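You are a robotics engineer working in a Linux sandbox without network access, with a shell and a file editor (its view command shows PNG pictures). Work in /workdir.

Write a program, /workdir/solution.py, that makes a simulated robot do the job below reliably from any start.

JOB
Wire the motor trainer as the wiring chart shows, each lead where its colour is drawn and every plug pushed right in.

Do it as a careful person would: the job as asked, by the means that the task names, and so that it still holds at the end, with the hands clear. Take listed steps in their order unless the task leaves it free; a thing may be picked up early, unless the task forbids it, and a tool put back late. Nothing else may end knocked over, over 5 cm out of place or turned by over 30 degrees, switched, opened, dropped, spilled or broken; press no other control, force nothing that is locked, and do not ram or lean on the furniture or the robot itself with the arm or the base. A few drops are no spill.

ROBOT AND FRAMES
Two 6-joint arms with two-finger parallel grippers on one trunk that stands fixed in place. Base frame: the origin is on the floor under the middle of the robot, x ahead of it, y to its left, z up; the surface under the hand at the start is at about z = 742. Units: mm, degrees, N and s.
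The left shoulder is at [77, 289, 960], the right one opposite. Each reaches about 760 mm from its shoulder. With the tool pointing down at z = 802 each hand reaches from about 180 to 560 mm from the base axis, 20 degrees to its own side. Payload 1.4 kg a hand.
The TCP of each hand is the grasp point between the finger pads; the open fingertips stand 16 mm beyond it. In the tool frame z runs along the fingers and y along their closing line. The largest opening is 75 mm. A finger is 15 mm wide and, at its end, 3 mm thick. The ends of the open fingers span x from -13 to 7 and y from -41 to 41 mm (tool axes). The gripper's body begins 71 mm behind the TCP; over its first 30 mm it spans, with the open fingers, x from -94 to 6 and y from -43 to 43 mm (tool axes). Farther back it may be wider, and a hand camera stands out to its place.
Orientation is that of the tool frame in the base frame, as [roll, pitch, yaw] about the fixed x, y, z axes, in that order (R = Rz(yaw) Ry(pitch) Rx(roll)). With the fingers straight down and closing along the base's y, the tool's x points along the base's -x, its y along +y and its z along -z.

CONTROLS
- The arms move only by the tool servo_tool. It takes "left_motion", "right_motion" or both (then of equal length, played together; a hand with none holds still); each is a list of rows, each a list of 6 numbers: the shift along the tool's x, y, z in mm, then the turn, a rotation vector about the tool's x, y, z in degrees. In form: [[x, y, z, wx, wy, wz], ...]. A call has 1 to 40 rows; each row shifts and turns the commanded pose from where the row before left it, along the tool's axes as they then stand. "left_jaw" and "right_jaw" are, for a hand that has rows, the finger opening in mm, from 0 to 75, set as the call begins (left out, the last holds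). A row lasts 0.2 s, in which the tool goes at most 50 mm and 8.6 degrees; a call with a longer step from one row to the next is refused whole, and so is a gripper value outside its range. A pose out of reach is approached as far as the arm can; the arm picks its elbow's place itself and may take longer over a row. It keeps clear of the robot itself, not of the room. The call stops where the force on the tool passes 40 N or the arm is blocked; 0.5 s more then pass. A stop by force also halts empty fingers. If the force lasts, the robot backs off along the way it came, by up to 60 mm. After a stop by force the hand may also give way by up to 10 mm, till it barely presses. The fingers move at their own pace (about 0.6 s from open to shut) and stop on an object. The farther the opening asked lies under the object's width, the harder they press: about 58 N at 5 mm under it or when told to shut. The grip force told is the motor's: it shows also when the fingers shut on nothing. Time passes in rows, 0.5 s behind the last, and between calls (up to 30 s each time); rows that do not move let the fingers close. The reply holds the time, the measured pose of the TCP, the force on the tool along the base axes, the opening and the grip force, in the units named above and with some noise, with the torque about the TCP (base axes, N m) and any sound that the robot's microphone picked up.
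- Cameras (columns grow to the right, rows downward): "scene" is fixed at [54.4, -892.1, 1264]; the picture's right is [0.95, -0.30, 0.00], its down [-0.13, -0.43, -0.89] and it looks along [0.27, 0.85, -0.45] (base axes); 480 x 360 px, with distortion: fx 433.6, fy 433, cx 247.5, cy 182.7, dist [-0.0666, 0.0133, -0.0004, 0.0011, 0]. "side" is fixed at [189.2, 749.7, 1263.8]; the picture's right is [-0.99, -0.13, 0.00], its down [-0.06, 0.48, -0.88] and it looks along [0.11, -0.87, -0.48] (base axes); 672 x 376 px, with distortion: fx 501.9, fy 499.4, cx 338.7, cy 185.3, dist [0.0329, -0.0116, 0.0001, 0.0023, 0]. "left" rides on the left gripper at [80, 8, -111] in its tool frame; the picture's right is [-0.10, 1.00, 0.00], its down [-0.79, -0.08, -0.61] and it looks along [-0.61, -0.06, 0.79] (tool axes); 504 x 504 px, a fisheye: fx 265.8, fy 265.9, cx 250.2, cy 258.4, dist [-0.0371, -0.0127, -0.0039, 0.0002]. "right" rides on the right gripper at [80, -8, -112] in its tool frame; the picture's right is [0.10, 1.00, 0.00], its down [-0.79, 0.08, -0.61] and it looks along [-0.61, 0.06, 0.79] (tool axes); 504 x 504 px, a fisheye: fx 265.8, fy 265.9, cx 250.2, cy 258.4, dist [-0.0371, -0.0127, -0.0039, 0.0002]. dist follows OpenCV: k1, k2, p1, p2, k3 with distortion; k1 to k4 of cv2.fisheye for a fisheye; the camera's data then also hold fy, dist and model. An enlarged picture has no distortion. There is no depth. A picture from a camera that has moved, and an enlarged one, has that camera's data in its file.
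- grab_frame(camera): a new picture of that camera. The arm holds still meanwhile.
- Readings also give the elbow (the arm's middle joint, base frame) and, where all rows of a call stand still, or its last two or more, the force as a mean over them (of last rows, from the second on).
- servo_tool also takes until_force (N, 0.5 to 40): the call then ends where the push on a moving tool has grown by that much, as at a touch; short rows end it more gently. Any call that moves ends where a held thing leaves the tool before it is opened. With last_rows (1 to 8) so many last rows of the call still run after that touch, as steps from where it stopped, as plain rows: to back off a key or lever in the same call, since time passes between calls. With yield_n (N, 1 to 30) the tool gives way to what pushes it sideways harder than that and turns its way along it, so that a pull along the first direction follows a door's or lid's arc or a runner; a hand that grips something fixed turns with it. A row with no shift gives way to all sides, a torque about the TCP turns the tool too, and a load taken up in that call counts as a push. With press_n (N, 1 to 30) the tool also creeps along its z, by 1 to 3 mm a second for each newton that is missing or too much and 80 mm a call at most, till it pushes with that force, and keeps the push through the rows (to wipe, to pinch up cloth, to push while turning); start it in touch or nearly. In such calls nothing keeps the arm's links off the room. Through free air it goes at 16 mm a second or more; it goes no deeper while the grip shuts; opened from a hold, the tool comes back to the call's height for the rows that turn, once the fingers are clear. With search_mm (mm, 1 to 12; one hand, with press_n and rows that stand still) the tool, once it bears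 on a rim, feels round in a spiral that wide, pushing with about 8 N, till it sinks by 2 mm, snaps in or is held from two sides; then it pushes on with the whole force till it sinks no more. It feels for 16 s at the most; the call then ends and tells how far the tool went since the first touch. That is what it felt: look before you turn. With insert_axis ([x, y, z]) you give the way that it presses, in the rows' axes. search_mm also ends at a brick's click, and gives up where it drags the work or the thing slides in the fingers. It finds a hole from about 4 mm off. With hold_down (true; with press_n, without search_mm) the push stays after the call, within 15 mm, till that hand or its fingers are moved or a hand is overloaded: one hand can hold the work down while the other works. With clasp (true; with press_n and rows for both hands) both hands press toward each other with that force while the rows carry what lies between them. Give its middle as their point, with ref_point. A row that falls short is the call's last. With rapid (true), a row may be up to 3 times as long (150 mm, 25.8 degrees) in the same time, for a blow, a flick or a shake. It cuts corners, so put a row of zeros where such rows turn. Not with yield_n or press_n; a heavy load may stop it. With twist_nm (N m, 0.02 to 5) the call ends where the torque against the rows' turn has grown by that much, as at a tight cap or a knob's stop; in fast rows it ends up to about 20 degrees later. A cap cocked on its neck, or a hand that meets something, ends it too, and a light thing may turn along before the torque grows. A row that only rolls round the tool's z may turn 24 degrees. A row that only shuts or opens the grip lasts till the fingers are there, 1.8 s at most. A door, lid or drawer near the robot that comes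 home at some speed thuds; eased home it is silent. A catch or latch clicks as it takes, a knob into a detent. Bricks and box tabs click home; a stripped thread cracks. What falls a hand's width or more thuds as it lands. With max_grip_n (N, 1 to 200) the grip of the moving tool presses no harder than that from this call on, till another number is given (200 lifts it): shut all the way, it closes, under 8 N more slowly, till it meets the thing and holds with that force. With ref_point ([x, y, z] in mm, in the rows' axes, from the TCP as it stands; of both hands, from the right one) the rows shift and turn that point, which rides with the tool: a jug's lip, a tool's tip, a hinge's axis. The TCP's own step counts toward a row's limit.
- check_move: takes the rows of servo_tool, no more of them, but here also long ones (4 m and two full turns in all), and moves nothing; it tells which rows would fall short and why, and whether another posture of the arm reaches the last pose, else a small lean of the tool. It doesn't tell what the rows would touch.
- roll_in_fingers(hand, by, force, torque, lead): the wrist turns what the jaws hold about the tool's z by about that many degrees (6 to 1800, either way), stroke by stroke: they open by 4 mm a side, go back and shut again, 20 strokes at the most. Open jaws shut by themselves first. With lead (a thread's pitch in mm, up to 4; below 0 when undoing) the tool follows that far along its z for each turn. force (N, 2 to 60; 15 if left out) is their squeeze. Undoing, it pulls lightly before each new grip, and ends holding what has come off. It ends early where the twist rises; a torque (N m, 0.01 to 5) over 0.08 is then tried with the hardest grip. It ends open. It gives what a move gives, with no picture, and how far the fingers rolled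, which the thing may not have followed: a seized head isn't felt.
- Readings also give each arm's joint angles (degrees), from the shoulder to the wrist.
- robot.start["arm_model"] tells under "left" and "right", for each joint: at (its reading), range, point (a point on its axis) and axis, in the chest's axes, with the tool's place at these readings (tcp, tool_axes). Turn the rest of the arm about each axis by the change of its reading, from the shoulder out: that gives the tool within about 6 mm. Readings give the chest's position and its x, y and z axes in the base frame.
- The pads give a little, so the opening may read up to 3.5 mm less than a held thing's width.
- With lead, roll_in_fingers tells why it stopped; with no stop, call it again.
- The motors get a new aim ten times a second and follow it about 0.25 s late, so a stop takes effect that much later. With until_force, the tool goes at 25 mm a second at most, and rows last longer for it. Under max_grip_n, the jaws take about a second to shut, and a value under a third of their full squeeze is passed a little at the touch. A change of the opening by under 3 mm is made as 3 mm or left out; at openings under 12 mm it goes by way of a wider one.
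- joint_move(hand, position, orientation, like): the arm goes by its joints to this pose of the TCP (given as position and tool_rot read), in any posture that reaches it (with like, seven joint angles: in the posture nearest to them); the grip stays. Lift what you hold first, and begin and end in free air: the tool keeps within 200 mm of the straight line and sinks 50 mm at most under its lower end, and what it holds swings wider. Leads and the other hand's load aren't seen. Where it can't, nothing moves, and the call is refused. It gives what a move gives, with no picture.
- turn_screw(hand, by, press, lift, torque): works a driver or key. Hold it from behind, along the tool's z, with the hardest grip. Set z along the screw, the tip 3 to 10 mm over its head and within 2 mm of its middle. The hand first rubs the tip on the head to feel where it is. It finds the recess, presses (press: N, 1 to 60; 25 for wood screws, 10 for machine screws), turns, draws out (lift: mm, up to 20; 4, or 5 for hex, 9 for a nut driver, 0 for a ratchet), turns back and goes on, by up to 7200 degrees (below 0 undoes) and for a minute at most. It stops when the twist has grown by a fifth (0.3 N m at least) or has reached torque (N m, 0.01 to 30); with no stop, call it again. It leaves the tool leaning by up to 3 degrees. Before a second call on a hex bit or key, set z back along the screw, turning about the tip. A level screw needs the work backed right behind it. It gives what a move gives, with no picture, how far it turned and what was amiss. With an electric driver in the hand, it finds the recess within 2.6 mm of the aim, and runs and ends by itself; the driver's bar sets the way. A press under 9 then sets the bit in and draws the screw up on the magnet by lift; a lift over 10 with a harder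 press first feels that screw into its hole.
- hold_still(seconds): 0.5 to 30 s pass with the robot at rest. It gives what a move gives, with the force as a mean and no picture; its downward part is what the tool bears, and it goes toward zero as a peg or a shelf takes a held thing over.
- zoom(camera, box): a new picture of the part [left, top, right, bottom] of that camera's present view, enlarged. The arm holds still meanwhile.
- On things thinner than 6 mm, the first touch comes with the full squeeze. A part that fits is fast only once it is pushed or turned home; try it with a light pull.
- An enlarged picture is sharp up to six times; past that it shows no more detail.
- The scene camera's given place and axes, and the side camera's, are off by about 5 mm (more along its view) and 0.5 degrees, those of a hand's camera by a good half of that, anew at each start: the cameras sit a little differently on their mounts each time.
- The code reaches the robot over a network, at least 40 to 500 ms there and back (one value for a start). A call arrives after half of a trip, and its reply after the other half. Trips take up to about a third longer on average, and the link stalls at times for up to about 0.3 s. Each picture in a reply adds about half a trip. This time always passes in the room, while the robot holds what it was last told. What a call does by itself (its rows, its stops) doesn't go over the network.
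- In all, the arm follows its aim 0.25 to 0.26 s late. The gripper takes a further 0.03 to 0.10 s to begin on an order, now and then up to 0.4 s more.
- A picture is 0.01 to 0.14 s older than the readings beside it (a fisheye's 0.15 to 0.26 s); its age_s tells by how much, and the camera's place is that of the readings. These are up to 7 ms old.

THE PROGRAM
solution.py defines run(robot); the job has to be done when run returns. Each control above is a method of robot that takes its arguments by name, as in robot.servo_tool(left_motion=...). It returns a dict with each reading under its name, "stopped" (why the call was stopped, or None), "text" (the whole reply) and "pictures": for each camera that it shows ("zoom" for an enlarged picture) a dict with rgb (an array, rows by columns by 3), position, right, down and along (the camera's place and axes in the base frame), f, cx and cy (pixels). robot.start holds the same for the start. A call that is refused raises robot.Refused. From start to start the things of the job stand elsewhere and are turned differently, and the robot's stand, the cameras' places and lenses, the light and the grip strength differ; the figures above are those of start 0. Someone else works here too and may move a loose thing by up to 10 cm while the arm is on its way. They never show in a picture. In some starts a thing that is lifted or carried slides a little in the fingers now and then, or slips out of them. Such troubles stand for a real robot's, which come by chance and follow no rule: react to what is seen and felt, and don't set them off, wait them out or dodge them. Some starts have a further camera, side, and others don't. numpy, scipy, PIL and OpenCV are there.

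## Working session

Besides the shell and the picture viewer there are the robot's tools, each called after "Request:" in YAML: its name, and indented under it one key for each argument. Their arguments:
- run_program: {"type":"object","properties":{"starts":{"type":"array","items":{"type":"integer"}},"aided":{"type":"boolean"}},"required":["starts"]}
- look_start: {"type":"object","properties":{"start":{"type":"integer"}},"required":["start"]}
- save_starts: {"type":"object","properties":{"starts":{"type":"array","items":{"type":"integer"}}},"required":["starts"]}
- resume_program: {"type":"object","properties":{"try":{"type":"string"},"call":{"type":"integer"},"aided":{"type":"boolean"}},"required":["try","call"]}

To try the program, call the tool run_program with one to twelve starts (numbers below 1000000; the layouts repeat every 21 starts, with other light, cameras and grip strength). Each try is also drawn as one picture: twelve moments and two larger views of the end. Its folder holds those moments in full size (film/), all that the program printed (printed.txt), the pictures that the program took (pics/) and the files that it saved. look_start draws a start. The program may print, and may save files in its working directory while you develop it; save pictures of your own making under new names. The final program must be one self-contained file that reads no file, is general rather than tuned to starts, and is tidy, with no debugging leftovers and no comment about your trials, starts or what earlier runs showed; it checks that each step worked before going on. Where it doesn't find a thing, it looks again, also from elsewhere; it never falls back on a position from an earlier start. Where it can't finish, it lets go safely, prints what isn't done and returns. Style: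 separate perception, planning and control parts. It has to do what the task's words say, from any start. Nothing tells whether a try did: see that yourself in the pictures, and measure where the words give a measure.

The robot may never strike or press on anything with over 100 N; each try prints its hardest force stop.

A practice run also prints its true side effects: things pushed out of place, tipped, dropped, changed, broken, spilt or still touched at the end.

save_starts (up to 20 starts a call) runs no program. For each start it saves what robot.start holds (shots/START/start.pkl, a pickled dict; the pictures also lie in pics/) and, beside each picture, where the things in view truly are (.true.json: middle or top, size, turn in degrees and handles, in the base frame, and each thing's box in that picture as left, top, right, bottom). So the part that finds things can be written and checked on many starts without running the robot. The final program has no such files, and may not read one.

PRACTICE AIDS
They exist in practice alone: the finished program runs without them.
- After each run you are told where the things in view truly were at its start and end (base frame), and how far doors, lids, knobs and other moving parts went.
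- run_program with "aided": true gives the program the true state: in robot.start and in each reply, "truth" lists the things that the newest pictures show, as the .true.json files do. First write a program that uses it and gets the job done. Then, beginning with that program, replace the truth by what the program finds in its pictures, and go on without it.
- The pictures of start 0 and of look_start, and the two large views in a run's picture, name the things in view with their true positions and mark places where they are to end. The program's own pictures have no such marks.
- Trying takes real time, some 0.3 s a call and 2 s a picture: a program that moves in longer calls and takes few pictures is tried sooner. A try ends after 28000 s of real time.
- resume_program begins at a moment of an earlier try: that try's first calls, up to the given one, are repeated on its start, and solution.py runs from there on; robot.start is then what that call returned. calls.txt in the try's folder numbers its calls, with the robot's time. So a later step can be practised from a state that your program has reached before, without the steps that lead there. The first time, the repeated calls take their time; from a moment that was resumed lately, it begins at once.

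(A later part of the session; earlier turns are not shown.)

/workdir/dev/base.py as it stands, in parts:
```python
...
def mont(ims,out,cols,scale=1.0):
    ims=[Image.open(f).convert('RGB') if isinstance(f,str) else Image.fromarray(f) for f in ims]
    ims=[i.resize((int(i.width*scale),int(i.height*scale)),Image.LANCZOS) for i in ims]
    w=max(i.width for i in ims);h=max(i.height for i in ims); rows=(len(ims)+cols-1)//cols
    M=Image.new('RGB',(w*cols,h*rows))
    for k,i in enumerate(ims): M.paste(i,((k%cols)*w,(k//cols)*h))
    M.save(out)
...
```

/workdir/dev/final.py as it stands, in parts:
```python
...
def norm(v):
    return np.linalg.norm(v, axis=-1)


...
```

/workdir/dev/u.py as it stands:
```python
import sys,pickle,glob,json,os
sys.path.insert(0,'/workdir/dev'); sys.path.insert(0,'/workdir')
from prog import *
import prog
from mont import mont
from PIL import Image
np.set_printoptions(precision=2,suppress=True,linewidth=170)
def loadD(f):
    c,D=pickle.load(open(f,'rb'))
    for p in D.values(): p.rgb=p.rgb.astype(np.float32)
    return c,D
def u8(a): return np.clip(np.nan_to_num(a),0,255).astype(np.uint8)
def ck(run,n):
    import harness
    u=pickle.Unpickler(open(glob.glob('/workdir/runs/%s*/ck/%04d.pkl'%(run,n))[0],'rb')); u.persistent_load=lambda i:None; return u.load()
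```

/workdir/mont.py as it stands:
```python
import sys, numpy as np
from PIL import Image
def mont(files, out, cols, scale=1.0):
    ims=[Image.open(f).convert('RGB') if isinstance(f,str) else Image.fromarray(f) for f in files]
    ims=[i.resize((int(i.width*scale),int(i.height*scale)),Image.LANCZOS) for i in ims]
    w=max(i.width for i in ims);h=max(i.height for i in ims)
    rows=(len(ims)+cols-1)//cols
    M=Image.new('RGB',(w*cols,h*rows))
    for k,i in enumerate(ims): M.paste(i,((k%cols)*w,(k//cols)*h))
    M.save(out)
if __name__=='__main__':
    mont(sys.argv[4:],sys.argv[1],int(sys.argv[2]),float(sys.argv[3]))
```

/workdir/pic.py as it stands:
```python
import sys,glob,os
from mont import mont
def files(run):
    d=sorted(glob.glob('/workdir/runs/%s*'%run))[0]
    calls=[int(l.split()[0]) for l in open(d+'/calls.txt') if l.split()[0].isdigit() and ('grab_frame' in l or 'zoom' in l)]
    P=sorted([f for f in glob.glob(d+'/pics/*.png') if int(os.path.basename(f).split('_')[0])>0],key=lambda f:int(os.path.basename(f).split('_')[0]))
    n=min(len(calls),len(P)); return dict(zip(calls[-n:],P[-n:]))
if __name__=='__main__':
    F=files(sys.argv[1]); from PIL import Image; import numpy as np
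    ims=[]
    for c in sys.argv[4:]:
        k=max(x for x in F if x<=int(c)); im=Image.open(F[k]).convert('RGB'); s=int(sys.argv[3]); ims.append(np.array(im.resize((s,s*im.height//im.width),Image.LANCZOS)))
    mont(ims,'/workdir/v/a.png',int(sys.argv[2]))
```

Request:
run_program:
  starts: [159,160,161,162,163,164,165,166,167,177,178,174]

```text
start 159: the program ran to its end; ended at 1275 s after 731 calls; force stops 0; side effects: none; picture: runs/041_start159/film.png
truly, at the start (base frame, mm): red patch lead middle [198.0, 266.0, 745.0]; red plug middle [176.0, 171.0, 748.0], turned 0.0 degrees; red plug middle [218.0, 171.0, 748.0], turned 0.0 degrees; black patch lead middle [363.0, 288.0, 745.0]; black plug middle [295.0, 219.0, 748.0], turned -30.0 degrees; black plug middle [331.0, 197.0, 748.0], turned 144.0 degrees; yellow patch lead middle [457.0, 301.0, 745.0]; yellow plug middle [398.0, 223.0, 748.0], turned -23.0 degrees; yellow plug middle [436.0, 206.0, 748.0], turned -23.0 degrees; green patch lead middle [201.0, -336.0, 745.0]; green plug middle [206.0, -239.0, 748.0], turned 163.0 degrees; green plug middle [247.0, -251.0, 748.0], turned -15.0 degrees; blue patch lead middle [350.0, -355.0, 746.0]; blue plug middle [308.0, -271.0, 748.0], turned 12.0 degrees; blue plug middle [343.0, -255.0, 748.0], turned 12.0 degrees; orange patch lead middle [381.0, -372.0, 746.0]
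truly, at the end (base frame, mm): red patch lead middle [348.0, 7.0, 823.0]; red plug middle [361.0, -19.0, 803.0], turned -12.0 degrees; red plug middle [359.0, 78.0, 803.0], turned -140.0 degrees; black patch lead middle [343.0, -11.0, 844.0]; black plug middle [318.0, -14.0, 803.0], turned -6.0 degrees; black plug middle [355.0, 38.0, 803.0], turned 5.0 degrees; yellow patch lead middle [226.0, 37.0, 831.0]; yellow plug middle [258.0, -8.0, 803.0], turned 174.0 degrees; yellow plug middle [267.0, 87.0, 803.0], turned -94.0 degrees; green patch lead middle [228.0, -3.0, 831.0]; green plug middle [264.0, 47.0, 803.0], turned -85.0 degrees; green plug middle [253.0, -54.0, 803.0], turned -22.0 degrees; blue patch lead middle [311.0, -124.0, 839.0]; blue plug middle [248.0, -110.0, 803.0], turned -63.0 degrees; blue plug middle [357.0, -65.0, 803.0], turned -120.0 degrees; orange patch lead middle [299.0, -103.0, 836.0]

start 160: the program ran to its end; ended at 1747 s after 954 calls; force stops 0; side effects: none; picture: runs/041_start160/film.png
truly, at the start (base frame, mm): red patch lead middle [330.0, 290.0, 745.0]; red plug middle [290.0, 202.0, 748.0], turned -11.0 degrees; red plug middle [331.0, 193.0, 748.0], turned -12.0 degrees; black patch lead middle [419.0, 300.0, 745.0]; black plug middle [376.0, 214.0, 748.0], turned -12.0 degrees; black plug middle [417.0, 203.0, 748.0], turned 162.0 degrees; yellow patch lead middle [539.0, 268.0, 745.0]; yellow plug middle [553.0, 172.0, 748.0], turned 22.0 degrees; yellow plug middle [592.0, 187.0, 748.0], turned 23.0 degrees; green patch lead middle [335.0, -317.0, 745.0]; green plug middle [295.0, -229.0, 748.0], turned -170.0 degrees; green plug middle [337.0, -221.0, 748.0], turned 10.0 degrees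; blue patch lead middle [399.0, -341.0, 745.0]; blue plug middle [399.0, -247.0, 748.0], turned 170.0 degrees; blue plug middle [438.0, -251.0, 748.0], turned -11.0 degrees; orange patch lead middle [467.0, -350.0, 745.0]
truly, at the end (base frame, mm): red patch lead middle [516.0, 42.0, 853.0]; red plug middle [478.0, -9.0, 803.0], turned -178.0 degrees; red plug middle [470.0, 87.0, 803.0], turned -121.0 degrees; black patch lead middle [432.0, -9.0, 826.0]; black plug middle [468.0, 47.0, 803.0], turned 45.0 degrees; black plug middle [434.0, -7.0, 803.0], turned -44.0 degrees; yellow patch lead middle [352.0, 6.0, 824.0]; yellow plug middle [378.0, 91.0, 803.0], turned -126.0 degrees; yellow plug middle [374.0, -5.0, 803.0], turned -66.0 degrees; green patch lead middle [402.0, -7.0, 825.0]; green plug middle [372.0, -51.0, 803.0], turned 80.0 degrees; green plug middle [376.0, 51.0, 803.0], turned -12.0 degrees; blue patch lead middle [402.0, -42.0, 858.0]; blue plug middle [370.0, -107.0, 803.0], turned -149.0 degrees; blue plug middle [476.0, -55.0, 803.0], turned 142.0 degrees; orange patch lead middle [374.0, -82.0, 855.0]

start 161: the program ran to its end; ended at 1501 s after 753 calls; force stops 0; side effects: none; picture: runs/041_start161/film.png
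truly, at the start (base frame, mm): red patch lead middle [308.0, 398.0, 745.0]; red plug middle [278.0, 305.0, 748.0], turned -5.0 degrees; red plug middle [320.0, 301.0, 748.0], turned -5.0 degrees; black patch lead middle [372.0, 368.0, 745.0]; black plug middle [352.0, 273.0, 748.0], turned 1.0 degrees; black plug middle [394.0, 273.0, 748.0], turned 179.0 degrees; yellow patch lead middle [478.0, 417.0, 745.0]; yellow plug middle [442.0, 327.0, 748.0], turned -8.0 degrees; yellow plug middle [484.0, 320.0, 748.0], turned -7.0 degrees; green patch lead middle [296.0, -268.0, 745.0]; green plug middle [259.0, -178.0, 748.0], turned -172.0 degrees; green plug middle [301.0, -171.0, 748.0], turned 10.0 degrees; blue patch lead middle [378.0, -237.0, 745.0]; blue plug middle [359.0, -142.0, 748.0], turned -1.0 degrees; blue plug middle [401.0, -143.0, 748.0], turned 178.0 degrees; orange patch lead middle [478.0, -248.0, 745.0]
truly, at the end (base frame, mm): red patch lead middle [391.0, 129.0, 821.0]; red plug middle [410.0, 191.0, 803.0], turned -101.0 degrees; red plug middle [427.0, 96.0, 803.0], turned 152.0 degrees; black patch lead middle [431.0, 94.0, 826.0]; black plug middle [383.0, 93.0, 803.0], turned 97.0 degrees; black plug middle [412.0, 151.0, 803.0], turned -139.0 degrees; yellow patch lead middle [287.0, 128.0, 853.0]; yellow plug middle [323.0, 90.0, 803.0], turned 179.0 degrees; yellow plug middle [318.0, 186.0, 803.0], turned -73.0 degrees; green patch lead middle [336.0, 106.0, 818.0]; green plug middle [325.0, 44.0, 803.0], turned -171.0 degrees; green plug middle [320.0, 146.0, 803.0], turned -88.0 degrees; blue patch lead middle [395.0, -21.0, 842.0]; blue plug middle [328.0, -12.0, 803.0], turned -20.0 degrees; blue plug middle [429.0, 49.0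, 803.0], turned 165.0 degrees; orange patch lead middle [354.0, 19.0, 877.0]

start 162: the program ran to its end; ended at 1991 s after 1128 calls; force stops 0; side effects: none; picture: runs/041_start162/film.png
truly, at the start (base frame, mm): red patch lead middle [285.0, 280.0, 745.0]; red plug middle [270.0, 185.0, 748.0], turned 4.0 degrees; red plug middle [312.0, 187.0, 748.0], turned 4.0 degrees; black patch lead middle [404.0, 307.0, 745.0]; black plug middle [361.0, 221.0, 748.0], turned 154.0 degrees; black plug middle [402.0, 211.0, 748.0], turned -11.0 degrees; yellow patch lead middle [455.0, 311.0, 746.0]; yellow plug middle [450.0, 214.0, 748.0], turned 6.0 degrees; yellow plug middle [492.0, 222.0, 748.0], turned 13.0 degrees; green patch lead middle [247.0, -337.0, 745.0]; green plug middle [228.0, -242.0, 748.0], turned 177.0 degrees; green plug middle [270.0, -243.0, 748.0], turned -1.0 degrees; blue patch lead middle [333.0, -361.0, 745.0]; blue plug middle [326.0, -264.0, 748.0], turned -8.0 degrees; blue plug middle [368.0, -270.0, 748.0], turned 171.0 degrees; orange patch lead middle [427.0, -343.0, 745.0]
truly, at the end (base frame, mm): red patch lead middle [452.0, 0.0, 824.0]; red plug middle [443.0, 79.0, 803.0], turned 33.0 degrees; red plug middle [440.0, -18.0, 803.0], turned 89.0 degrees; black patch lead middle [394.0, 4.0, 835.0]; black plug middle [437.0, 39.0, 803.0], turned 34.0 degrees; black plug middle [397.0, -11.0, 803.0], turned -73.0 degrees; yellow patch lead middle [325.0, 41.0, 826.0]; yellow plug middle [337.0, -2.0, 803.0], turned 111.0 degrees; yellow plug middle [352.0, 93.0, 803.0], turned -85.0 degrees; green patch lead middle [340.0, 37.0, 833.0]; green plug middle [346.0, 53.0, 803.0], turned -42.0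 degrees; green plug middle [330.0, -48.0, 803.0], turned -35.0 degrees; blue patch lead middle [375.0, -116.0, 834.0]; blue plug middle [322.0, -103.0, 803.0], turned -31.0 degrees; blue plug middle [433.0, -63.0, 803.0], turned 129.0 degrees; orange patch lead middle [336.0, -87.0, 877.0]

start 163: the program ran to its end; ended at 1648 s after 934 calls; force stops 0; side effects: none; picture: runs/041_start163/film.png
truly, at the start (base frame, mm): red patch lead middle [311.0, 296.0, 745.0]; red plug middle [321.0, 199.0, 748.0], turned 19.0 degrees; red plug middle [361.0, 212.0, 748.0], turned 19.0 degrees; black patch lead middle [447.0, 301.0, 745.0]; black plug middle [407.0, 213.0, 748.0], turned -11.0 degrees; black plug middle [448.0, 204.0, 748.0], turned 164.0 degrees; yellow patch lead middle [539.0, 285.0, 745.0]; yellow plug middle [502.0, 196.0, 748.0], turned -9.0 degrees; yellow plug middle [543.0, 189.0, 748.0], turned -8.0 degrees; green patch lead middle [307.0, -348.0, 745.0]; green plug middle [290.0, -253.0, 748.0], turned 177.0 degrees; green plug middle [332.0, -254.0, 748.0], turned -1.0 degrees; blue patch lead middle [398.0, -366.0, 745.0]; blue plug middle [380.0, -270.0, 748.0], turned -2.0 degrees; blue plug middle [422.0, -272.0, 748.0], turned 177.0 degrees; orange patch lead middle [519.0, -360.0, 745.0]
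truly, at the end (base frame, mm): red patch lead middle [483.0, 50.0, 823.0]; red plug middle [481.0, 111.0, 803.0], turned 25.0 degrees; red plug middle [489.0, 15.0, 803.0], turned -21.0 degrees; black patch lead middle [430.0, 48.0, 822.0]; black plug middle [445.0, 16.0, 803.0], turned 92.0 degrees; black plug middle [479.0, 71.0, 803.0], turned 3.0 degrees; yellow patch lead middle [399.0, 80.0, 822.0]; yellow plug middle [385.0, 19.0, 803.0], turned -133.0 degrees; yellow plug middle [389.0, 114.0, 803.0], turned 105.0 degrees; green patch lead middle [362.0, 16.0, 826.0]; green plug middle [384.0, -27.0, 803.0], turned -169.0 degrees; green plug middle [388.0, 74.0, 803.0], turned 32.0 degrees; blue patch lead middle [417.0, -81.0, 849.0]; blue plug middle [382.0, -83.0, 803.0], turned -35.0 degrees; blue plug middle [488.0, -31.0, 803.0], turned 142.0 degrees; orange patch lead middle [407.0, -74.0, 879.0]

start 164: the program ran to its end; ended at 1604 s after 938 calls; force stops 0; side effects: mt orange lead b is still touched; picture: runs/041_start164/film.png
truly, at the start (base frame, mm): red patch lead middle [323.0, 340.0, 745.0]; red plug middle [296.0, 246.0, 748.0], turned -3.0 degrees; red plug middle [338.0, 244.0, 748.0], turned -3.0 degrees; black patch lead middle [395.0, 356.0, 745.0]; black plug middle [382.0, 260.0, 748.0], turned 6.0 degrees; black plug middle [424.0, 264.0, 748.0], turned -179.0 degrees; yellow patch lead middle [506.0, 346.0, 745.0]; yellow plug middle [506.0, 249.0, 748.0], turned 14.0 degrees; yellow plug middle [547.0, 259.0, 748.0], turned 14.0 degrees; green patch lead middle [311.0, -287.0, 745.0]; green plug middle [319.0, -190.0, 748.0], turned 161.0 degrees; green plug middle [359.0, -203.0, 748.0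], turned -17.0 degrees; blue patch lead middle [421.0, -294.0, 745.0]; blue plug middle [405.0, -198.0, 748.0], turned -2.0 degrees; blue plug middle [447.0, -200.0, 748.0], turned 177.0 degrees; orange patch lead middle [509.0, -291.0, 745.0]
truly, at the end (base frame, mm): red patch lead middle [528.0, 100.0, 862.0]; red plug middle [501.0, 43.0, 803.0], turned 180.0 degrees; red plug middle [478.0, 136.0, 803.0], turned -117.0 degrees; black patch lead middle [480.0, 48.0, 847.0]; black plug middle [457.0, 37.0, 803.0], turned 21.0 degrees; black plug middle [483.0, 97.0, 803.0], turned 35.0 degrees; yellow patch lead middle [369.0, 70.0, 869.0]; yellow plug middle [398.0, 30.0, 803.0], turned 122.0 degrees; yellow plug middle [386.0, 125.0, 803.0], turned -94.0 degrees; green patch lead middle [394.0, -77.0, 824.0]; green plug middle [399.0, -104.0, 800.0], turned 61.0 degrees; green plug middle [384.0, -84.0, 798.0], turned 143.0 degrees; blue patch lead middle [458.0, -62.0, 882.0]; blue plug middle [410.0, -71.0, 803.0], turned -102.0 degrees; blue plug middle [507.0, -3.0, 803.0], turned -164.0 degrees; orange patch lead middle [510.0, -291.0, 745.0]

start 165: the program ran to its end; ended at 1509 s after 720 calls; force stops 0; side effects: none; picture: runs/041_start165/film.png
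truly, at the start (base frame, mm): red patch lead middle [403.0, 350.0, 745.0]; red plug middle [356.0, 265.0, 748.0], turned 162.0 degrees; red plug middle [396.0, 254.0, 748.0], turned -146.0 degrees; black patch lead middle [392.0, 250.0, 745.0]; black plug middle [340.0, 169.0, 748.0], turned -16.0 degrees; black plug middle [380.0, 154.0, 748.0], turned 11.0 degrees; yellow patch lead middle [589.0, 314.0, 745.0]; yellow plug middle [607.0, 218.0, 748.0], turned 24.0 degrees; yellow plug middle [645.0, 235.0, 748.0], turned 25.0 degrees; green patch lead middle [404.0, -292.0, 745.0]; green plug middle [361.0, -205.0, 748.0], turned -167.0 degrees; green plug middle [402.0, -195.0, 748.0], turned 15.0 degrees; blue patch lead middle [492.0, -309.0, 746.0]; blue plug middle [456.0, -217.0, 748.0], turned 8.0 degrees; blue plug middle [492.0, -215.0, 748.0], turned 9.0 degrees; orange patch lead middle [544.0, -298.0, 747.0]
truly, at the end (base frame, mm): red patch lead middle [554.0, 58.0, 818.0]; red plug middle [548.0, 132.0, 803.0], turned 46.0 degrees; red plug middle [562.0, 37.0, 803.0], turned 179.0 degrees; black patch lead middle [498.0, 81.0, 837.0]; black plug middle [518.0, 36.0, 804.0], turned 167.0 degrees; black plug middle [549.0, 92.0, 803.0], turned 6.0 degrees; yellow patch lead middle [410.0, 70.0, 837.0]; yellow plug middle [456.0, 131.0, 803.0], turned -114.0 degrees; yellow plug middle [458.0, 35.0, 803.0], turned -128.0 degrees; green patch lead middle [428.0, 67.0, 851.0]; green plug middle [459.0, -11.0, 803.0], turned -29.0 degrees; green plug middle [457.0, 91.0, 803.0], turned -134.0 degrees; blue patch lead middle [544.0, -47.0, 833.0]; blue plug middle [563.0, -9.0, 803.0], turned 64.0 degrees; blue plug middle [460.0, -67.0, 803.0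], turned -134.0 degrees; orange patch lead middle [487.0, -38.0, 836.0]

start 166: the program ran to its end; ended at 1479 s after 774 calls; force stops 0; side effects: none; picture: runs/041_start166/film.png
truly, at the start (base frame, mm): red patch lead middle [204.0, 250.0, 745.0]; red plug middle [187.0, 154.0, 748.0], turned 3.0 degrees; red plug middle [228.0, 156.0, 748.0], turned 3.0 degrees; black patch lead middle [348.0, 255.0, 745.0]; black plug middle [301.0, 171.0, 748.0], turned -15.0 degrees; black plug middle [341.0, 158.0, 748.0], turned 159.0 degrees; yellow patch lead middle [415.0, 251.0, 745.0]; yellow plug middle [399.0, 155.0, 748.0], turned 4.0 degrees; yellow plug middle [441.0, 157.0, 748.0], turned 5.0 degrees; green patch lead middle [247.0, -406.0, 745.0]; green plug middle [224.0, -312.0, 748.0], turned 180.0 degrees; green plug middle [266.0, -311.0, 748.0], turned 2.0 degrees; blue patch lead middle [322.0, -393.0, 745.0]; blue plug middle [312.0, -297.0, 748.0], turned -6.0 degrees; blue plug middle [353.0, -302.0, 748.0], turned 173.0 degrees; orange patch lead middle [427.0, -385.0, 745.0]
truly, at the end (base frame, mm): red patch lead middle [438.0, -24.0, 866.0]; red plug middle [395.0, -68.0, 803.0], turned -176.0 degrees; red plug middle [398.0, 29.0, 803.0], turned -117.0 degrees; black patch lead middle [344.0, -50.0, 830.0]; black plug middle [392.0, -10.0, 803.0], turned -1.0 degrees; black plug middle [352.0, -61.0, 803.0], turned -159.0 degrees; yellow patch lead middle [339.0, -17.0, 853.0]; yellow plug middle [293.0, -52.0, 803.0], turned 147.0 degrees; yellow plug middle [307.0, 43.0, 803.0], turned -102.0 degrees; green patch lead middle [271.0, -29.0, 829.0]; green plug middle [301.0, 4.0, 803.0], turned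 121.0 degrees; green plug middle [285.0, -97.0, 803.0], turned -46.0 degrees; blue patch lead middle [315.0, -96.0, 857.0]; blue plug middle [388.0, -113.0, 803.0], turned -71.0 degrees; blue plug middle [277.0, -152.0, 803.0], turned -116.0 degrees; orange patch lead middle [325.0, -156.0, 882.0]

start 167: the program ran to its end; ended at 2078 s after 1110 calls; force stops 0; side effects: none; picture: runs/041_start167/film.png
truly, at the start (base frame, mm): red patch lead middle [298.0, 197.0, 745.0]; red plug middle [321.0, 102.0, 748.0], turned 27.0 degrees; red plug middle [358.0, 121.0, 748.0], turned 27.0 degrees; black patch lead middle [436.0, 220.0, 745.0]; black plug middle [417.0, 126.0, 748.0], turned 3.0 degrees; black plug middle [459.0, 126.0, 748.0], turned 178.0 degrees; yellow patch lead middle [509.0, 216.0, 745.0]; yellow plug middle [541.0, 124.0, 748.0], turned 33.0 degrees; yellow plug middle [577.0, 146.0, 748.0], turned 33.0 degrees; green patch lead middle [312.0, -424.0, 745.0]; green plug middle [300.0, -327.0, 748.0], turned 173.0 degrees; green plug middle [342.0, -332.0, 748.0], turned -5.0 degrees; blue patch lead middle [440.0, -405.0, 745.0]; blue plug middle [407.0, -314.0, 748.0], turned 8.0 degrees; blue plug middle [448.0, -308.0, 748.0], turned -173.0 degrees; orange patch lead middle [560.0, -387.0, 745.0]
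truly, at the end (base frame, mm): red patch lead middle [511.0, -24.0, 824.0]; red plug middle [469.0, 25.0, 803.0], turned -136.0 degrees; red plug middle [481.0, -71.0, 803.0], turned -63.0 degrees; black patch lead middle [441.0, -56.0, 824.0]; black plug middle [437.0, -71.0, 803.0], turned -164.0 degrees; black plug middle [469.0, -15.0, 803.0], turned 37.0 degrees; yellow patch lead middle [335.0, -22.0, 844.0]; yellow plug middle [377.0, 25.0, 803.0], turned -87.0 degrees; yellow plug middle [377.0, -71.0, 803.0], turned 3.0 degrees; green patch lead middle [356.0, -58.0, 857.0]; green plug middle [377.0, -117.0, 803.0], turned -54.0 degrees; green plug middle [377.0, -15.0, 803.0], turned -141.0 degrees; blue patch lead middle [431.0, -108.0, 832.0]; blue plug middle [481.0, -117.0, 803.0], turned -141.0 degrees; blue plug middle [378.0, -173.0, 803.0], turned -137.0 degrees; orange patch lead middle [403.0, -146.0, 828.0]

start 177: the program ran to its end; ended at 1077 s after 653 calls; force stops 0; side effects: none; picture: runs/041_start177/film.png
truly, at the start (base frame, mm): red patch lead middle [462.0, 220.0, 745.0]; red plug middle [427.0, 129.0, 748.0], turned -8.0 degrees; red plug middle [468.0, 123.0, 748.0], turned -8.0 degrees; black patch lead middle [541.0, 231.0, 745.0]; black plug middle [508.0, 140.0, 748.0], turned -6.0 degrees; black plug middle [550.0, 135.0, 748.0], turned 169.0 degrees; yellow patch lead middle [684.0, 214.0, 745.0]; yellow plug middle [653.0, 122.0, 748.0], turned -4.0 degrees; yellow plug middle [695.0, 118.0, 748.0], turned -4.0 degrees; green patch lead middle [459.0, -378.0, 745.0]; green plug middle [397.0, -303.0, 748.0], turned -157.0 degrees; green plug middle [435.0, -284.0, 748.0], turned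 29.0 degrees; blue patch lead middle [540.0, -423.0, 746.0]; blue plug middle [519.0, -327.0, 748.0], turned 0.0 degrees; blue plug middle [561.0, -329.0, 748.0], turned -1.0 degrees; orange patch lead middle [580.0, -384.0, 745.0]
truly, at the end (base frame, mm): red patch lead middle [572.0, -6.0, 859.0]; red plug middle [540.0, -58.0, 803.0], turned 134.0 degrees; red plug middle [523.0, 37.0, 803.0], turned -7.0 degrees; black patch lead middle [494.0, -60.0, 837.0]; black plug middle [496.0, -61.0, 803.0], turned -168.0 degrees; black plug middle [525.0, -3.0, 803.0], turned -5.0 degrees; yellow patch lead middle [405.0, 2.0, 857.0]; yellow plug middle [431.0, 32.0, 803.0], turned -42.0 degrees; yellow plug middle [436.0, -64.0, 803.0], turned -33.0 degrees; green patch lead middle [416.0, -48.0, 828.0]; green plug middle [439.0, -110.0, 803.0], turned 24.0 degrees; green plug middle [433.0, -8.0, 803.0], turned 35.0 degrees; blue patch lead middle [473.0, -106.0, 839.0]; blue plug middle [543.0, -104.0, 803.0], turned -37.0 degrees; blue plug middle [442.0, -166.0, 803.0], turned -132.0 degrees; orange patch lead middle [458.0, -148.0, 877.0]

start 178: the program ran to its end; ended at 1103 s after 598 calls; force stops 0; side effects: none; picture: runs/041_start178/film.png
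truly, at the start (base frame, mm): red patch lead middle [324.0, 354.0, 746.0]; red plug middle [270.0, 272.0, 748.0], turned 160.0 degrees; red plug middle [303.0, 263.0, 748.0], turned 156.0 degrees; black patch lead middle [372.0, 319.0, 746.0]; black plug middle [358.0, 225.0, 748.0], turned 3.0 degrees; black plug middle [399.0, 225.0, 748.0], turned 3.0 degrees; yellow patch lead middle [491.0, 323.0, 745.0]; yellow plug middle [453.0, 234.0, 748.0], turned -9.0 degrees; yellow plug middle [494.0, 226.0, 748.0], turned -9.0 degrees; green patch lead middle [304.0, -280.0, 745.0]; green plug middle [278.0, -187.0, 748.0], turned -178.0 degrees; green plug middle [320.0, -185.0, 748.0], turned 4.0 degrees; blue patch lead middle [391.0, -315.0, 745.0]; blue plug middle [358.0, -224.0, 748.0], turned 8.0 degrees; blue plug middle [399.0, -219.0, 748.0], turned -173.0 degrees; orange patch lead middle [506.0, -151.0, 745.0]
truly, at the end (base frame, mm): red patch lead middle [398.0, 94.0, 827.0]; red plug middle [387.0, 46.0, 803.0], turned 19.0 degrees; red plug middle [376.0, 142.0, 803.0], turned -14.0 degrees; black patch lead middle [325.0, 73.0, 835.0]; black plug middle [343.0, 47.0, 803.0], turned 49.0 degrees; black plug middle [376.0, 102.0, 803.0], turned -179.0 degrees; yellow patch lead middle [242.0, 89.0, 843.0]; yellow plug middle [283.0, 47.0, 803.0], turned -135.0 degrees; yellow plug middle [284.0, 143.0, 803.0], turned -57.0 degrees; green patch lead middle [255.0, 66.0, 862.0]; green plug middle [284.0, 103.0, 803.0], turned 163.0 degrees; green plug middle [283.0, 1.0, 803.0], turned -14.0 degrees; blue patch lead middle [325.0, 6.0, 853.0]; blue plug middle [387.0, 0.0, 803.0], turned -72.0 degrees; blue plug middle [283.0, -55.0, 803.0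], turned -119.0 degrees; orange patch lead middle [338.0, -78.0, 871.0]

start 174: the program ran to its end; ended at 1383 s after 721 calls; force stops 0; side effects: none; picture: runs/041_start174/film.png
truly, at the start (base frame, mm): red patch lead middle [325.0, 331.0, 745.0]; red plug middle [326.0, 234.0, 748.0], turned 14.0 degrees; red plug middle [367.0, 243.0, 748.0], turned 14.0 degrees; black patch lead middle [442.0, 334.0, 745.0]; black plug middle [408.0, 243.0, 748.0], turned -6.0 degrees; black plug middle [449.0, 237.0, 748.0], turned 168.0 degrees; yellow patch lead middle [557.0, 331.0, 745.0]; yellow plug middle [517.0, 242.0, 748.0], turned -10.0 degrees; yellow plug middle [558.0, 234.0, 748.0], turned -10.0 degrees; green patch lead middle [390.0, -275.0, 746.0]; green plug middle [317.0, -211.0, 748.0], turned 36.0 degrees; green plug middle [351.0, -186.0, 748.0], turned 36.0 degrees; blue patch lead middle [415.0, -285.0, 746.0]; blue plug middle [404.0, -188.0, 748.0], turned -175.0 degrees; blue plug middle [447.0, -194.0, 748.0], turned 174.0 degrees; orange patch lead middle [501.0, -320.0, 745.0]
truly, at the end (base frame, mm): red patch lead middle [494.0, 62.0, 827.0]; red plug middle [480.0, 133.0, 803.0], turned -104.0 degrees; red plug middle [482.0, 36.0, 803.0], turned 164.0 degrees; black patch lead middle [438.0, 87.0, 822.0]; black plug middle [438.0, 40.0, 803.0], turned -76.0 degrees; black plug middle [476.0, 93.0, 803.0], turned 28.0 degrees; yellow patch lead middle [344.0, 92.0, 845.0]; yellow plug middle [379.0, 46.0, 803.0], turned -145.0 degrees; yellow plug middle [388.0, 142.0, 803.0], turned -72.0 degrees; green patch lead middle [386.0, 77.0, 822.0]; green plug middle [374.0, 1.0, 803.0], turned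 132.0 degrees; green plug middle [384.0, 102.0, 803.0], turned 176.0 degrees; blue patch lead middle [439.0, -65.0, 829.0]; blue plug middle [368.0, -55.0, 803.0], turned -27.0 degrees; blue plug middle [478.0, -10.0, 803.0], turned 85.0 degrees; orange patch lead middle [386.0, -43.0, 880.0]
```

```bash
cd /workdir; sed -i "s/elif k in('TURN','TOW','REPIVOT','UNPLUG')/elif k in('TURN','TOW','REPIVOT','UNPLUG','DRAG')/" sm; ./sm 041 | sed -E 's/ h-?[0-9]+ S/ S/g; s/\|[a-z]{3}@[0-9]+ S/S/g; s/<[0-9]+ REVIEW \{\}>//g' | cut -c1-900
```

```text
## 041_start159 |red@25 <32 !! red plug can't be reached> S0 S4 |bla@130 h-8? S1 S6 |yel@227 h-14? h26? h-8? <260 !! plug can't be made out in fing> S2 |yel@311 h20 M S8 |gre@364 TOW h25 M S9(None) |gre@426 h18 h16 M UNPLUG h18 h17 h17 M S3 |blu@529 h20? S10 S5 |ora@619 <621 HEARD thud> h16 S11 |ora@666 h35? h25? S7  <731 END real 2339 cpu 97>
## 041_start160 S0 |red@69 h24 M M S4 S1 |bla@180 <224 !! no loose black plug is in sigh> <234 REVIEW {6: [(None, False), (None, Fals> <245 HEARD pop> TOW h12? h11 M S1 |bla@284 h16 S6 |yel@338 TOW S2 |yel@385 <404 !! plug isn't between fingers> S8 S9 |gre@497 <504 !! green plug can't be reached> <516 HEARD pop> TOW <518 stop the force on the tool > h18 UNPLUG h16 M S9 |gre@580 h2 h5? h5? M S3(None) S10 |blu@700 h14 M M M S5 |ora@776 h22? h23? S11 |ora@826 h10 UNPLUG h9 M UNPLUG S7 <953 REVIEW {9: [], 10: [], 5: [], 11: [], > <954 END real 3576 cpu 121>
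## 041_start161 S0 S4 |bla@113 h16 UNPLUG S1 S6 S2 S8 |gre@315 h16? h14? h15? S9 |gre@371 h7? h8? h-9? h9? h9? h3? h10? h9? h-1? h10? h10? <455 !! pin doesn't find its socket> |gre@460 <464 !! green plug can't be reached> <476 HEARD pop> TOW S9 |gre@502 h-5? h26? h26? S3 S10 S5 |ora@641 TOW S11 |ora@688 h23? h12? S7  <753 END real 2822 cpu 98>
## 041_start162 |red@25 h18 M M M M M M S0 |red@144 <159 !! plug isn't between fingers> |red@161 h28 UNPLUG h28 M M UNPLUG S4 |bla@286 h35? h12 M S1 |bla@345 TURN <358 !! plug isn't where it was seen> |bla@358 h16? h11? h32? UNPLUG h29? h30? h30? UNPLUG h25? h22? h23? UNPLUG h33? h35? h34? UNPLUG h-16? h-4? <510 !! plug can't be made out in fing> <527 HEARD pop> TOW S1 |bla@551 h-33? h-12? <595 !! plug can't be made out in fing> |bla@600 <635 !! no loose black plug is in sigh> <645 REVIEW {6: [(None, False), (None, Fals> <657 HEARD pop> TOW S1 S6 S2 S8 S9 |gre@879 h43 h43 M S3 S10 S5 S11 |ora@1067 h32? S7 <1127 REVIEW {0: [], 4: [], 1: [], 6: [], 2> <1128 END real 3696 cpu 157>
## 041_start163 |red@25 h23? h21? h20? S0 |red@79 h16 h18 h18 M M S4 S1 |bla@207 h11 h12 M M M M S6 |yel@299 <300 stop the arm was blocked (h> <300 !! arm met something on its way> |yel@300 <301 stop the arm was blocked (h> <301 !! arm met something on its way> |yel@301 <302 stop the arm was blocked; t> <302 !! arm met something on its way> |yel@302 <303 stop the arm was blocked; t> <303 !! arm met something on its way> |yel@303 <304 stop the arm was blocked; t> <304 !! arm met something on its way> |yel@304 <305 HEARD pop> MOVED[-11.5 21. 2.7] 1 h-14? h-15? <334 !! plug can't be made out in fing> S2 |gre@383 h27? h15? h14? S9 |gre@438 <453 !! plug isn't between fingers> |gre@455 <470 !! plug isn't between fingers> <485 HEARD pop> TOW S9 |gre@511 h12? S3 |blu@560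 h11? S10 S5 S11 S7 <771 REVIEW {6: [(None, False), (None, Fals> S6 S8  <934 END real 3028 cpu 112>
## 041_start164 S0 S4 |bla@114 h15? S1 S6 S2 S8 S9 |gre@344 <359 !! plug isn't between fingers> |gre@361 <382 !! plug isn't between fingers> <394 HEARD pop> TOW h19 M UNPLUG S9 |gre@453 h-35? h-7? <483 !! plug can't be made out in fing> |gre@488 <506 !! plug isn't between fingers> <518 HEARD pop> TOW h14? S9(1.94) <558 REVIEW {9: [(2.65723174617073, True), > REPIVOT <567 HEARD pop> h20 M M S9 |gre@617 <645 !! no loose green plug is in sigh> <654 REVIEW {3: [(None, False), (None, Fals> <665 HEARD pop> TOW h32? h20? h31? <679 !! plug can't be made out in fing> |gre@684 <704 !! plug isn't between fingers> |blu@706 <723 !! plug isn't between fingers> |blu@725 <748 stop the held thing left th> <748 !! plug isn't between fingers> |blu@751 <767 !! plug isn't between fingers> |blu@769 <785 !! plug isn't between fingers> S10 |blu@830 <845 !! plug isn't between fingers> |blu@847 h10 h16 h20 S5(Non
## 041_start165 S0 |red@73 h30 S4 |bla@119 h26 M S1 |bla@174 h17 S6 |yel@220 TOW S2 S8 S9 |gre@366 h33 UNPLUG h56? h38? M S3 S10 S5 S11 |ora@577 <609 !! no loose orange plug is in sig> <619 REVIEW {7: [(None, False), (None, Fals> <631 HEARD pop> TOW S11 S7  <720 END real 2589 cpu 80>
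## 041_start166 |red@25 TOW S0 S4 S1 |bla@176 h4 h12 h12 M S6 S2 |yel@289 <321 !! plug isn't between fingers> S8 |gre@370 <376 TEXT row 23: the arm would meet the robot's body; short> <376 stop 376 STOP right None [0> <376 !! arm met something on its way> S9(None) S3 S10 S5 S11 S7 <652 HEARD pop> <677 REVIEW {7: [(None, False), (None, Fals> |ora@677 TURN S7  <774 END real 2311 cpu 99>
## 041_start167 S0 |red@72 h31 M UNPLUG S4 S1 |bla@206 h2 h2 h4 h16 <275 !! pin doesn't find its socket> |bla@280 <316 !! plug isn't between fingers> <330 HEARD pop> TOW S1 |bla@356 <371 !! plug isn't between fingers> |bla@373 <422 !! no loose black plug is in sigh> <432 REVIEW {6: [(None, False), (None, Fals> <444 HEARD pop> TOW S1(None) |bla@470 h19? h18 h17? M S6 S2 |yel@578 h-13? h22? S8 |gre@624 h15? S9(None) |gre@672 <687 !! plug isn't between fingers> |gre@689 <710 !! plug isn't between fingers> <724 HEARD pop> TOW h21? S9 |gre@752 h3? h-31? <783 !! plug can't be made out in fing> |gre@788 TURN S3 S10 |blu@893 h5 S5 S11 |ora@984 <1008 !! plug isn't between fingers> |ora@1010 h12 M M M S7  <1110 END real 3673 cpu 148>
## 041_start174 S0 |red@75 h22 M S4 |bla@130 h33? S1 |bla@176 h-14? h29? h47? <223 !! plug can't be made out in fing> |bla@229 <238 !! black plug can't be reached> <247 HEARD pop> TOW S1 S6 S2 S8 S9 S3 S10 |blu@529 h7 h7 M M M S5 |ora@608 h18? S11 |ora@657 h-12? S7  <721 END real 2390 cpu 89>
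## 041_start177 S0 |red@69 h36 h38 M M M S4 |bla@149 h36 M S1 |bla@209 h24? h25? h24? S6 |yel@262 TOW S2 S8 S9 S3 S10 |blu@486 h18? h34? h19 h24? h19? h18? S5 S11 S7  <653 END real 1969 cpu 68>
## 041_start178 |red@25 h27? S0 S4 |bla@114 TOW S1(None) |bla@162 h1 S6 |yel@219 h26? S2 |yel@266 h20? h16? S8 S9 S3 S10 S5 |ora@486 TOW S11 S7  <598 END real 1851 cpu 65>
```

```bash
cd /workdir && ./lg 041_start164 344 940 | grep -E "fits|grasp|hover|down|shut|REGRIP|SETB|STOP" | sed -E 's/[()]//g; s/ facing/ f/; s/SETBACK the plug/!!/' | cut -c1-100 | head -70
```

```text
 348 fits green [[392., -154., 761.], -143, 32, 0.84]
 348 grasp right [391.8 -153.9 760.8] jaw 32.08 swing 88.71 cost 6.01 f 59.77
 351 hover [-2.5 2.5 0.5 0.8 -4.1 -0. ] 0.81 0.99
 355 down [-0.1 0.1 -1.7] [0.6 0.2 1. ]
 357 shut [-1.1 0.1 -3.1] 0.0 10.9
 359 !! isn't between the fingers
 365 fits green [[393., -155., 766.], -152, 49, 0.81]
 365 grasp right [393.2 -155.2 765.5] jaw 28.0 swing 83.41 cost 2.62 f 28.3
 368 hover [3.6 0. 1.1 -3.8 0.8 -0. ] 0.48 0.96
 371 hover [2.8 -1.2 1.1 -5.8 -0.1 0. ] 0.54 0.92
 374 hover [3.1 1.3 2.4 -3.6 -1.7 -0. ] 0.65 0.96
 378 down [-0.5 0.3 -2.8] [1.5 -1.7 1.5]
 380 shut [-0.9 -0.6 -3.2] 0.0 45.5
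 382 !! isn't between the fingers
 457 fits green [[433., -162., 768.], -77, 42, 0.9]
 457 grasp right [433. -162.5 767.7] jaw 28.0 swing -42.07 cost 1.24 f -76.58
 460 hover [2.9 0.1 -1.6 0.5 -0.9 0. ] 0.93 0.98
 464 down [0.2 0.5 -2.5] [-0.1 -1. 1.1]
 466 shut [-0.7 0.3 -4.7] 11.5 58.7
 483 !! can't be made out in the fingers
 492 fits green [[407., -146., 758.], 51, 19, 0.82]
 492 grasp right [407.1 -146.4 758.4] jaw 28.88 swing -41.02 cost 1.78 f 51.12
 495 hover [3.1 0.4 -1. 6.3 -3.1 0. ] 0.46 0.92
 498 hover [1.9 0.4 -2. 0.1 -0.1 0. ] 0.76 1.0
 502 down [1.2 0.6 -1.6] [1.6 0.5 0.4]
 504 shut [-0.2 1.2 -3.1] 0.0 4.2
 506 !! isn't between the fingers
 620 fits green []
 622 fits green []
 624 fits green []
 626 fits green []
 628 fits green []
 630 fits green []
 632 fits green []
 635 fits green []
 637 fits green []
 639 fits green []
 641 fits green []
 643 fits green []
 645 fits green []
 645 SETBACK no loose green plug is in sight
 679 !! can't be made out in the fingers
 689 fits green [[384., -254., 756.], -42, 24, 0.58, [372., -175., 752.], -94, 20, 0.6]
 693 fits green [[372., -176., 751.], -92, 13, 0.86, [383., -256., 755.], -38, 21, 0.7]
 693 grasp right [371.9 -175.5 750.6] jaw 30.19 swing -52.4 cost 2.29 f -84.92
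 696 hover [-0.4 -0.3 -1.2 1.1 -9.3 -0. ] 0.83 1.0
 700 down [-0. 1.3 -1.4] [1. 0.9 0.5]
 702 shut [5.1 1.5 0.2] 1.0 59.1
 704 !! isn't between the fingers
 712 fits blue [[446., -194., 756.], 81, 24, 0.82, [407., -194., 755.], 86, 8, 0.78, [407., -196., 7
 712 grasp right [446. -193.8 755.9] jaw 28.0 swing -42.1 cost 1.06 f 80.67
 715 hover [0. -1.2 0.9 -4.7 -4. 0. ] 0.68 1.0
 719 down [0. 0.4 -1.5] [-0.1 0. 0.4]
 721 shut [-0.4 -0.6 -1.4] 0.0 27.2
 723 !! isn't between the fingers
 731 fits blue [[443., -191., 760.], 71, 36, 0.74, [407., -191., 751.], 86, 0, 0.83, [405., -195., 7
 731 grasp right [406.8 -191.2 750.7] jaw 28.0 swing -47.65 cost 1.12 f 86.08
 734 hover [-0.6 -1.1 -1. -0.4 1.2 0. ] 0.68 0.71
 738 down [1.1 -0.2 -1.6] [-0.3 0.1 0.4]
 739 reshut 14.0
 741 shut [-2.9 0.8 -2.1] 11.5 58.8
 748 STOP right stopped in row 6 right hand: the held thing left the tool; the commanded pose is now
 748 !! isn't between the fingers
 756 fits blue [[444., -187., 752.], 42, 8, 0.79, [412., -165., 750.], 88, 1, 0.82]
 756 grasp right [411.7 -164.8 750.4] jaw 28.0 swing -47.39 cost 1.12 f 87.81
 759 hover [-0.8 -0.9 -0.7 -0.1 0.1 -0. ] 0.67 0.53
 763 down [-0.8 -0.1 -0.6] [-3.7 -0.6 3.6]
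 765 shut [3.7 -0.2 2.1] 4.5 58.9
 767 !! isn't between the fingers
 774 fits blue [[444., -186., 757.], 43, 22, 0.77, [417., -164., 755.], 86, 7, 0.82]
```

```bash
cd /workdir && ./hp 5 380 041_start164:348 041_start164:351 041_start164:359 041_start164:374 041_start164:382 041_start164:492 041_start164:498 041_start164:506 041_start164:696 041_start164:704 041_start164:712 041_start164:715 041_start164:723 041_start164:759 041_start164:767; grep -E "fix right|chi|MOVED|mount" runs/041_start164/log.txt | awk '$1>340 && $1<380 || $1>700 && $1<730 || /mount/' | sed 's/  */ /g' | cut -c1-110
```

```text
 12 mount [0.4 1.4 1.5] [-0. -0.6 0.1 0.6]
 25 mount [-5.8 3.1 7.2] [-0.4 3.3 0.2 -3.2]
 343 fix right [-1.2 0.7 -3.1 -0.3 -0.2 0.1] [0.7 0.7 0.7 0.2 0.2 0.2]
 343 chi 21.82 [452.3 25.8 8.3]
 728 fix right [-1.1 -0.6 1.9 -0.3 0.4 0.1] [0.9 0.8 1.1 0.2 0.3 0.2]
 728 chi 4.66 [452.5 26. 8.3]
```

View /workdir/v/a.png

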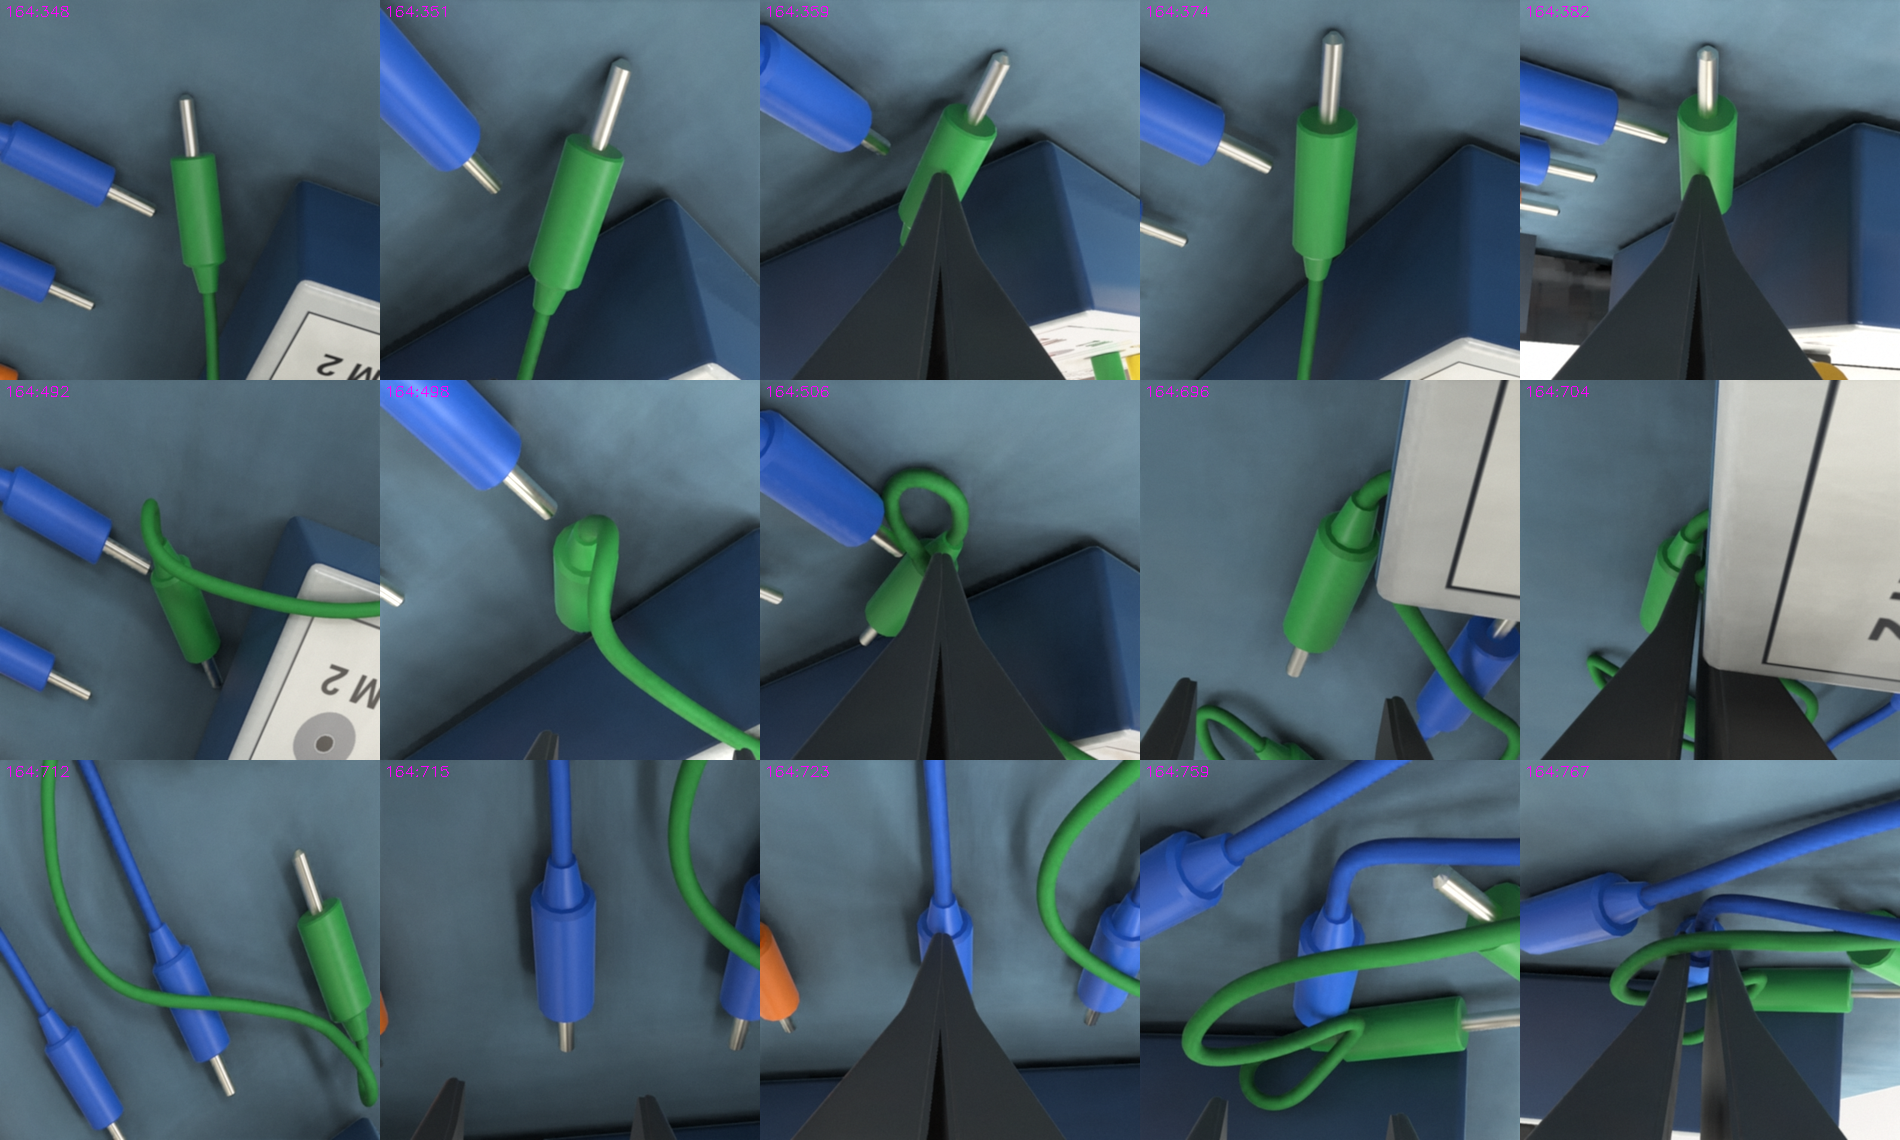

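```bash
cd /workdir && grep -h " mount " runs/0[34]*_start*/log.txt | python3 -c "
import sys,re,numpy as np
A=np.array([[float(x) for x in re.findall(r'-?\d+\.\d*',l.split('mount')[1])] for l in sys.stdin]); r=np.linalg.norm(A[:,3:],axis=1)
print(len(A),np.percentile(r,[50,75,90,95,99]).round(1),(r>3).sum(), A[r<1.5,:3].mean(0).round(1),A[r<1.5,:3].std(0).round(1)); print(A[r>2].round(1))"
cat > dev/t79.py <<'E'
from u import *
from pic import files
run='041_start164'; F=files(run); ks=[k for k in sorted(F) if 'right' in F[k] and k<=25][-4:]; print(ks)
ims=[np.array(Image.open(F[k]).convert('RGB')) for k in ks]
mx=np.max([i.mean(-1) for i in ims],0); ims.append(np.dstack([u8(mx)]*3))
mont([cv2.resize(i[190:290,140:370],None,fx=4,fy=4,interpolation=cv2.INTER_CUBIC) for i in ims],'/workdir/v/a.png',2)
E
cd dev; python3 t79.py
```

```text
106 [ 0.3  0.7  2.3  4.4 14.1] 8 [ 0.2  0.3 -0.2] [2.6 1.9 3.4]
[[ -6.6   2.3   8.   -0.1  -2.3   0.3   2.4]
 [  1.   -5.2   0.5  -0.1  -1.6   0.2   1.7]
 [  0.5   2.7  -2.7  -0.1  -2.    0.2   2.1]
 [  8.3  -3.7 -10.8  -0.1  -1.6   0.2   1.6]
 [-12.2   6.8  14.5   1.2 -10.1  -0.4  10.1]
 [  4.8  -0.3 -11.6  -0.4  -6.6   0.7   6.8]
 [ -0.6  -0.1  -1.2  -0.2  -2.7   0.3   2.8]
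 [  3.4   1.9  -4.5   0.1   1.9  -0.2  -1.9]
 [-11.4   7.   14.    1.3 -11.7  -0.5  11.6]
 [  3.1  -1.4  -5.8  -0.3  -4.7   0.5   4.7]
 [ -8.8   1.1   9.5  -0.3  -6.1   0.7   6.3]
 [ -5.8   3.1   7.2  -0.4   3.3   0.2  -3.2]]
[19, 21, 23, 25]
```

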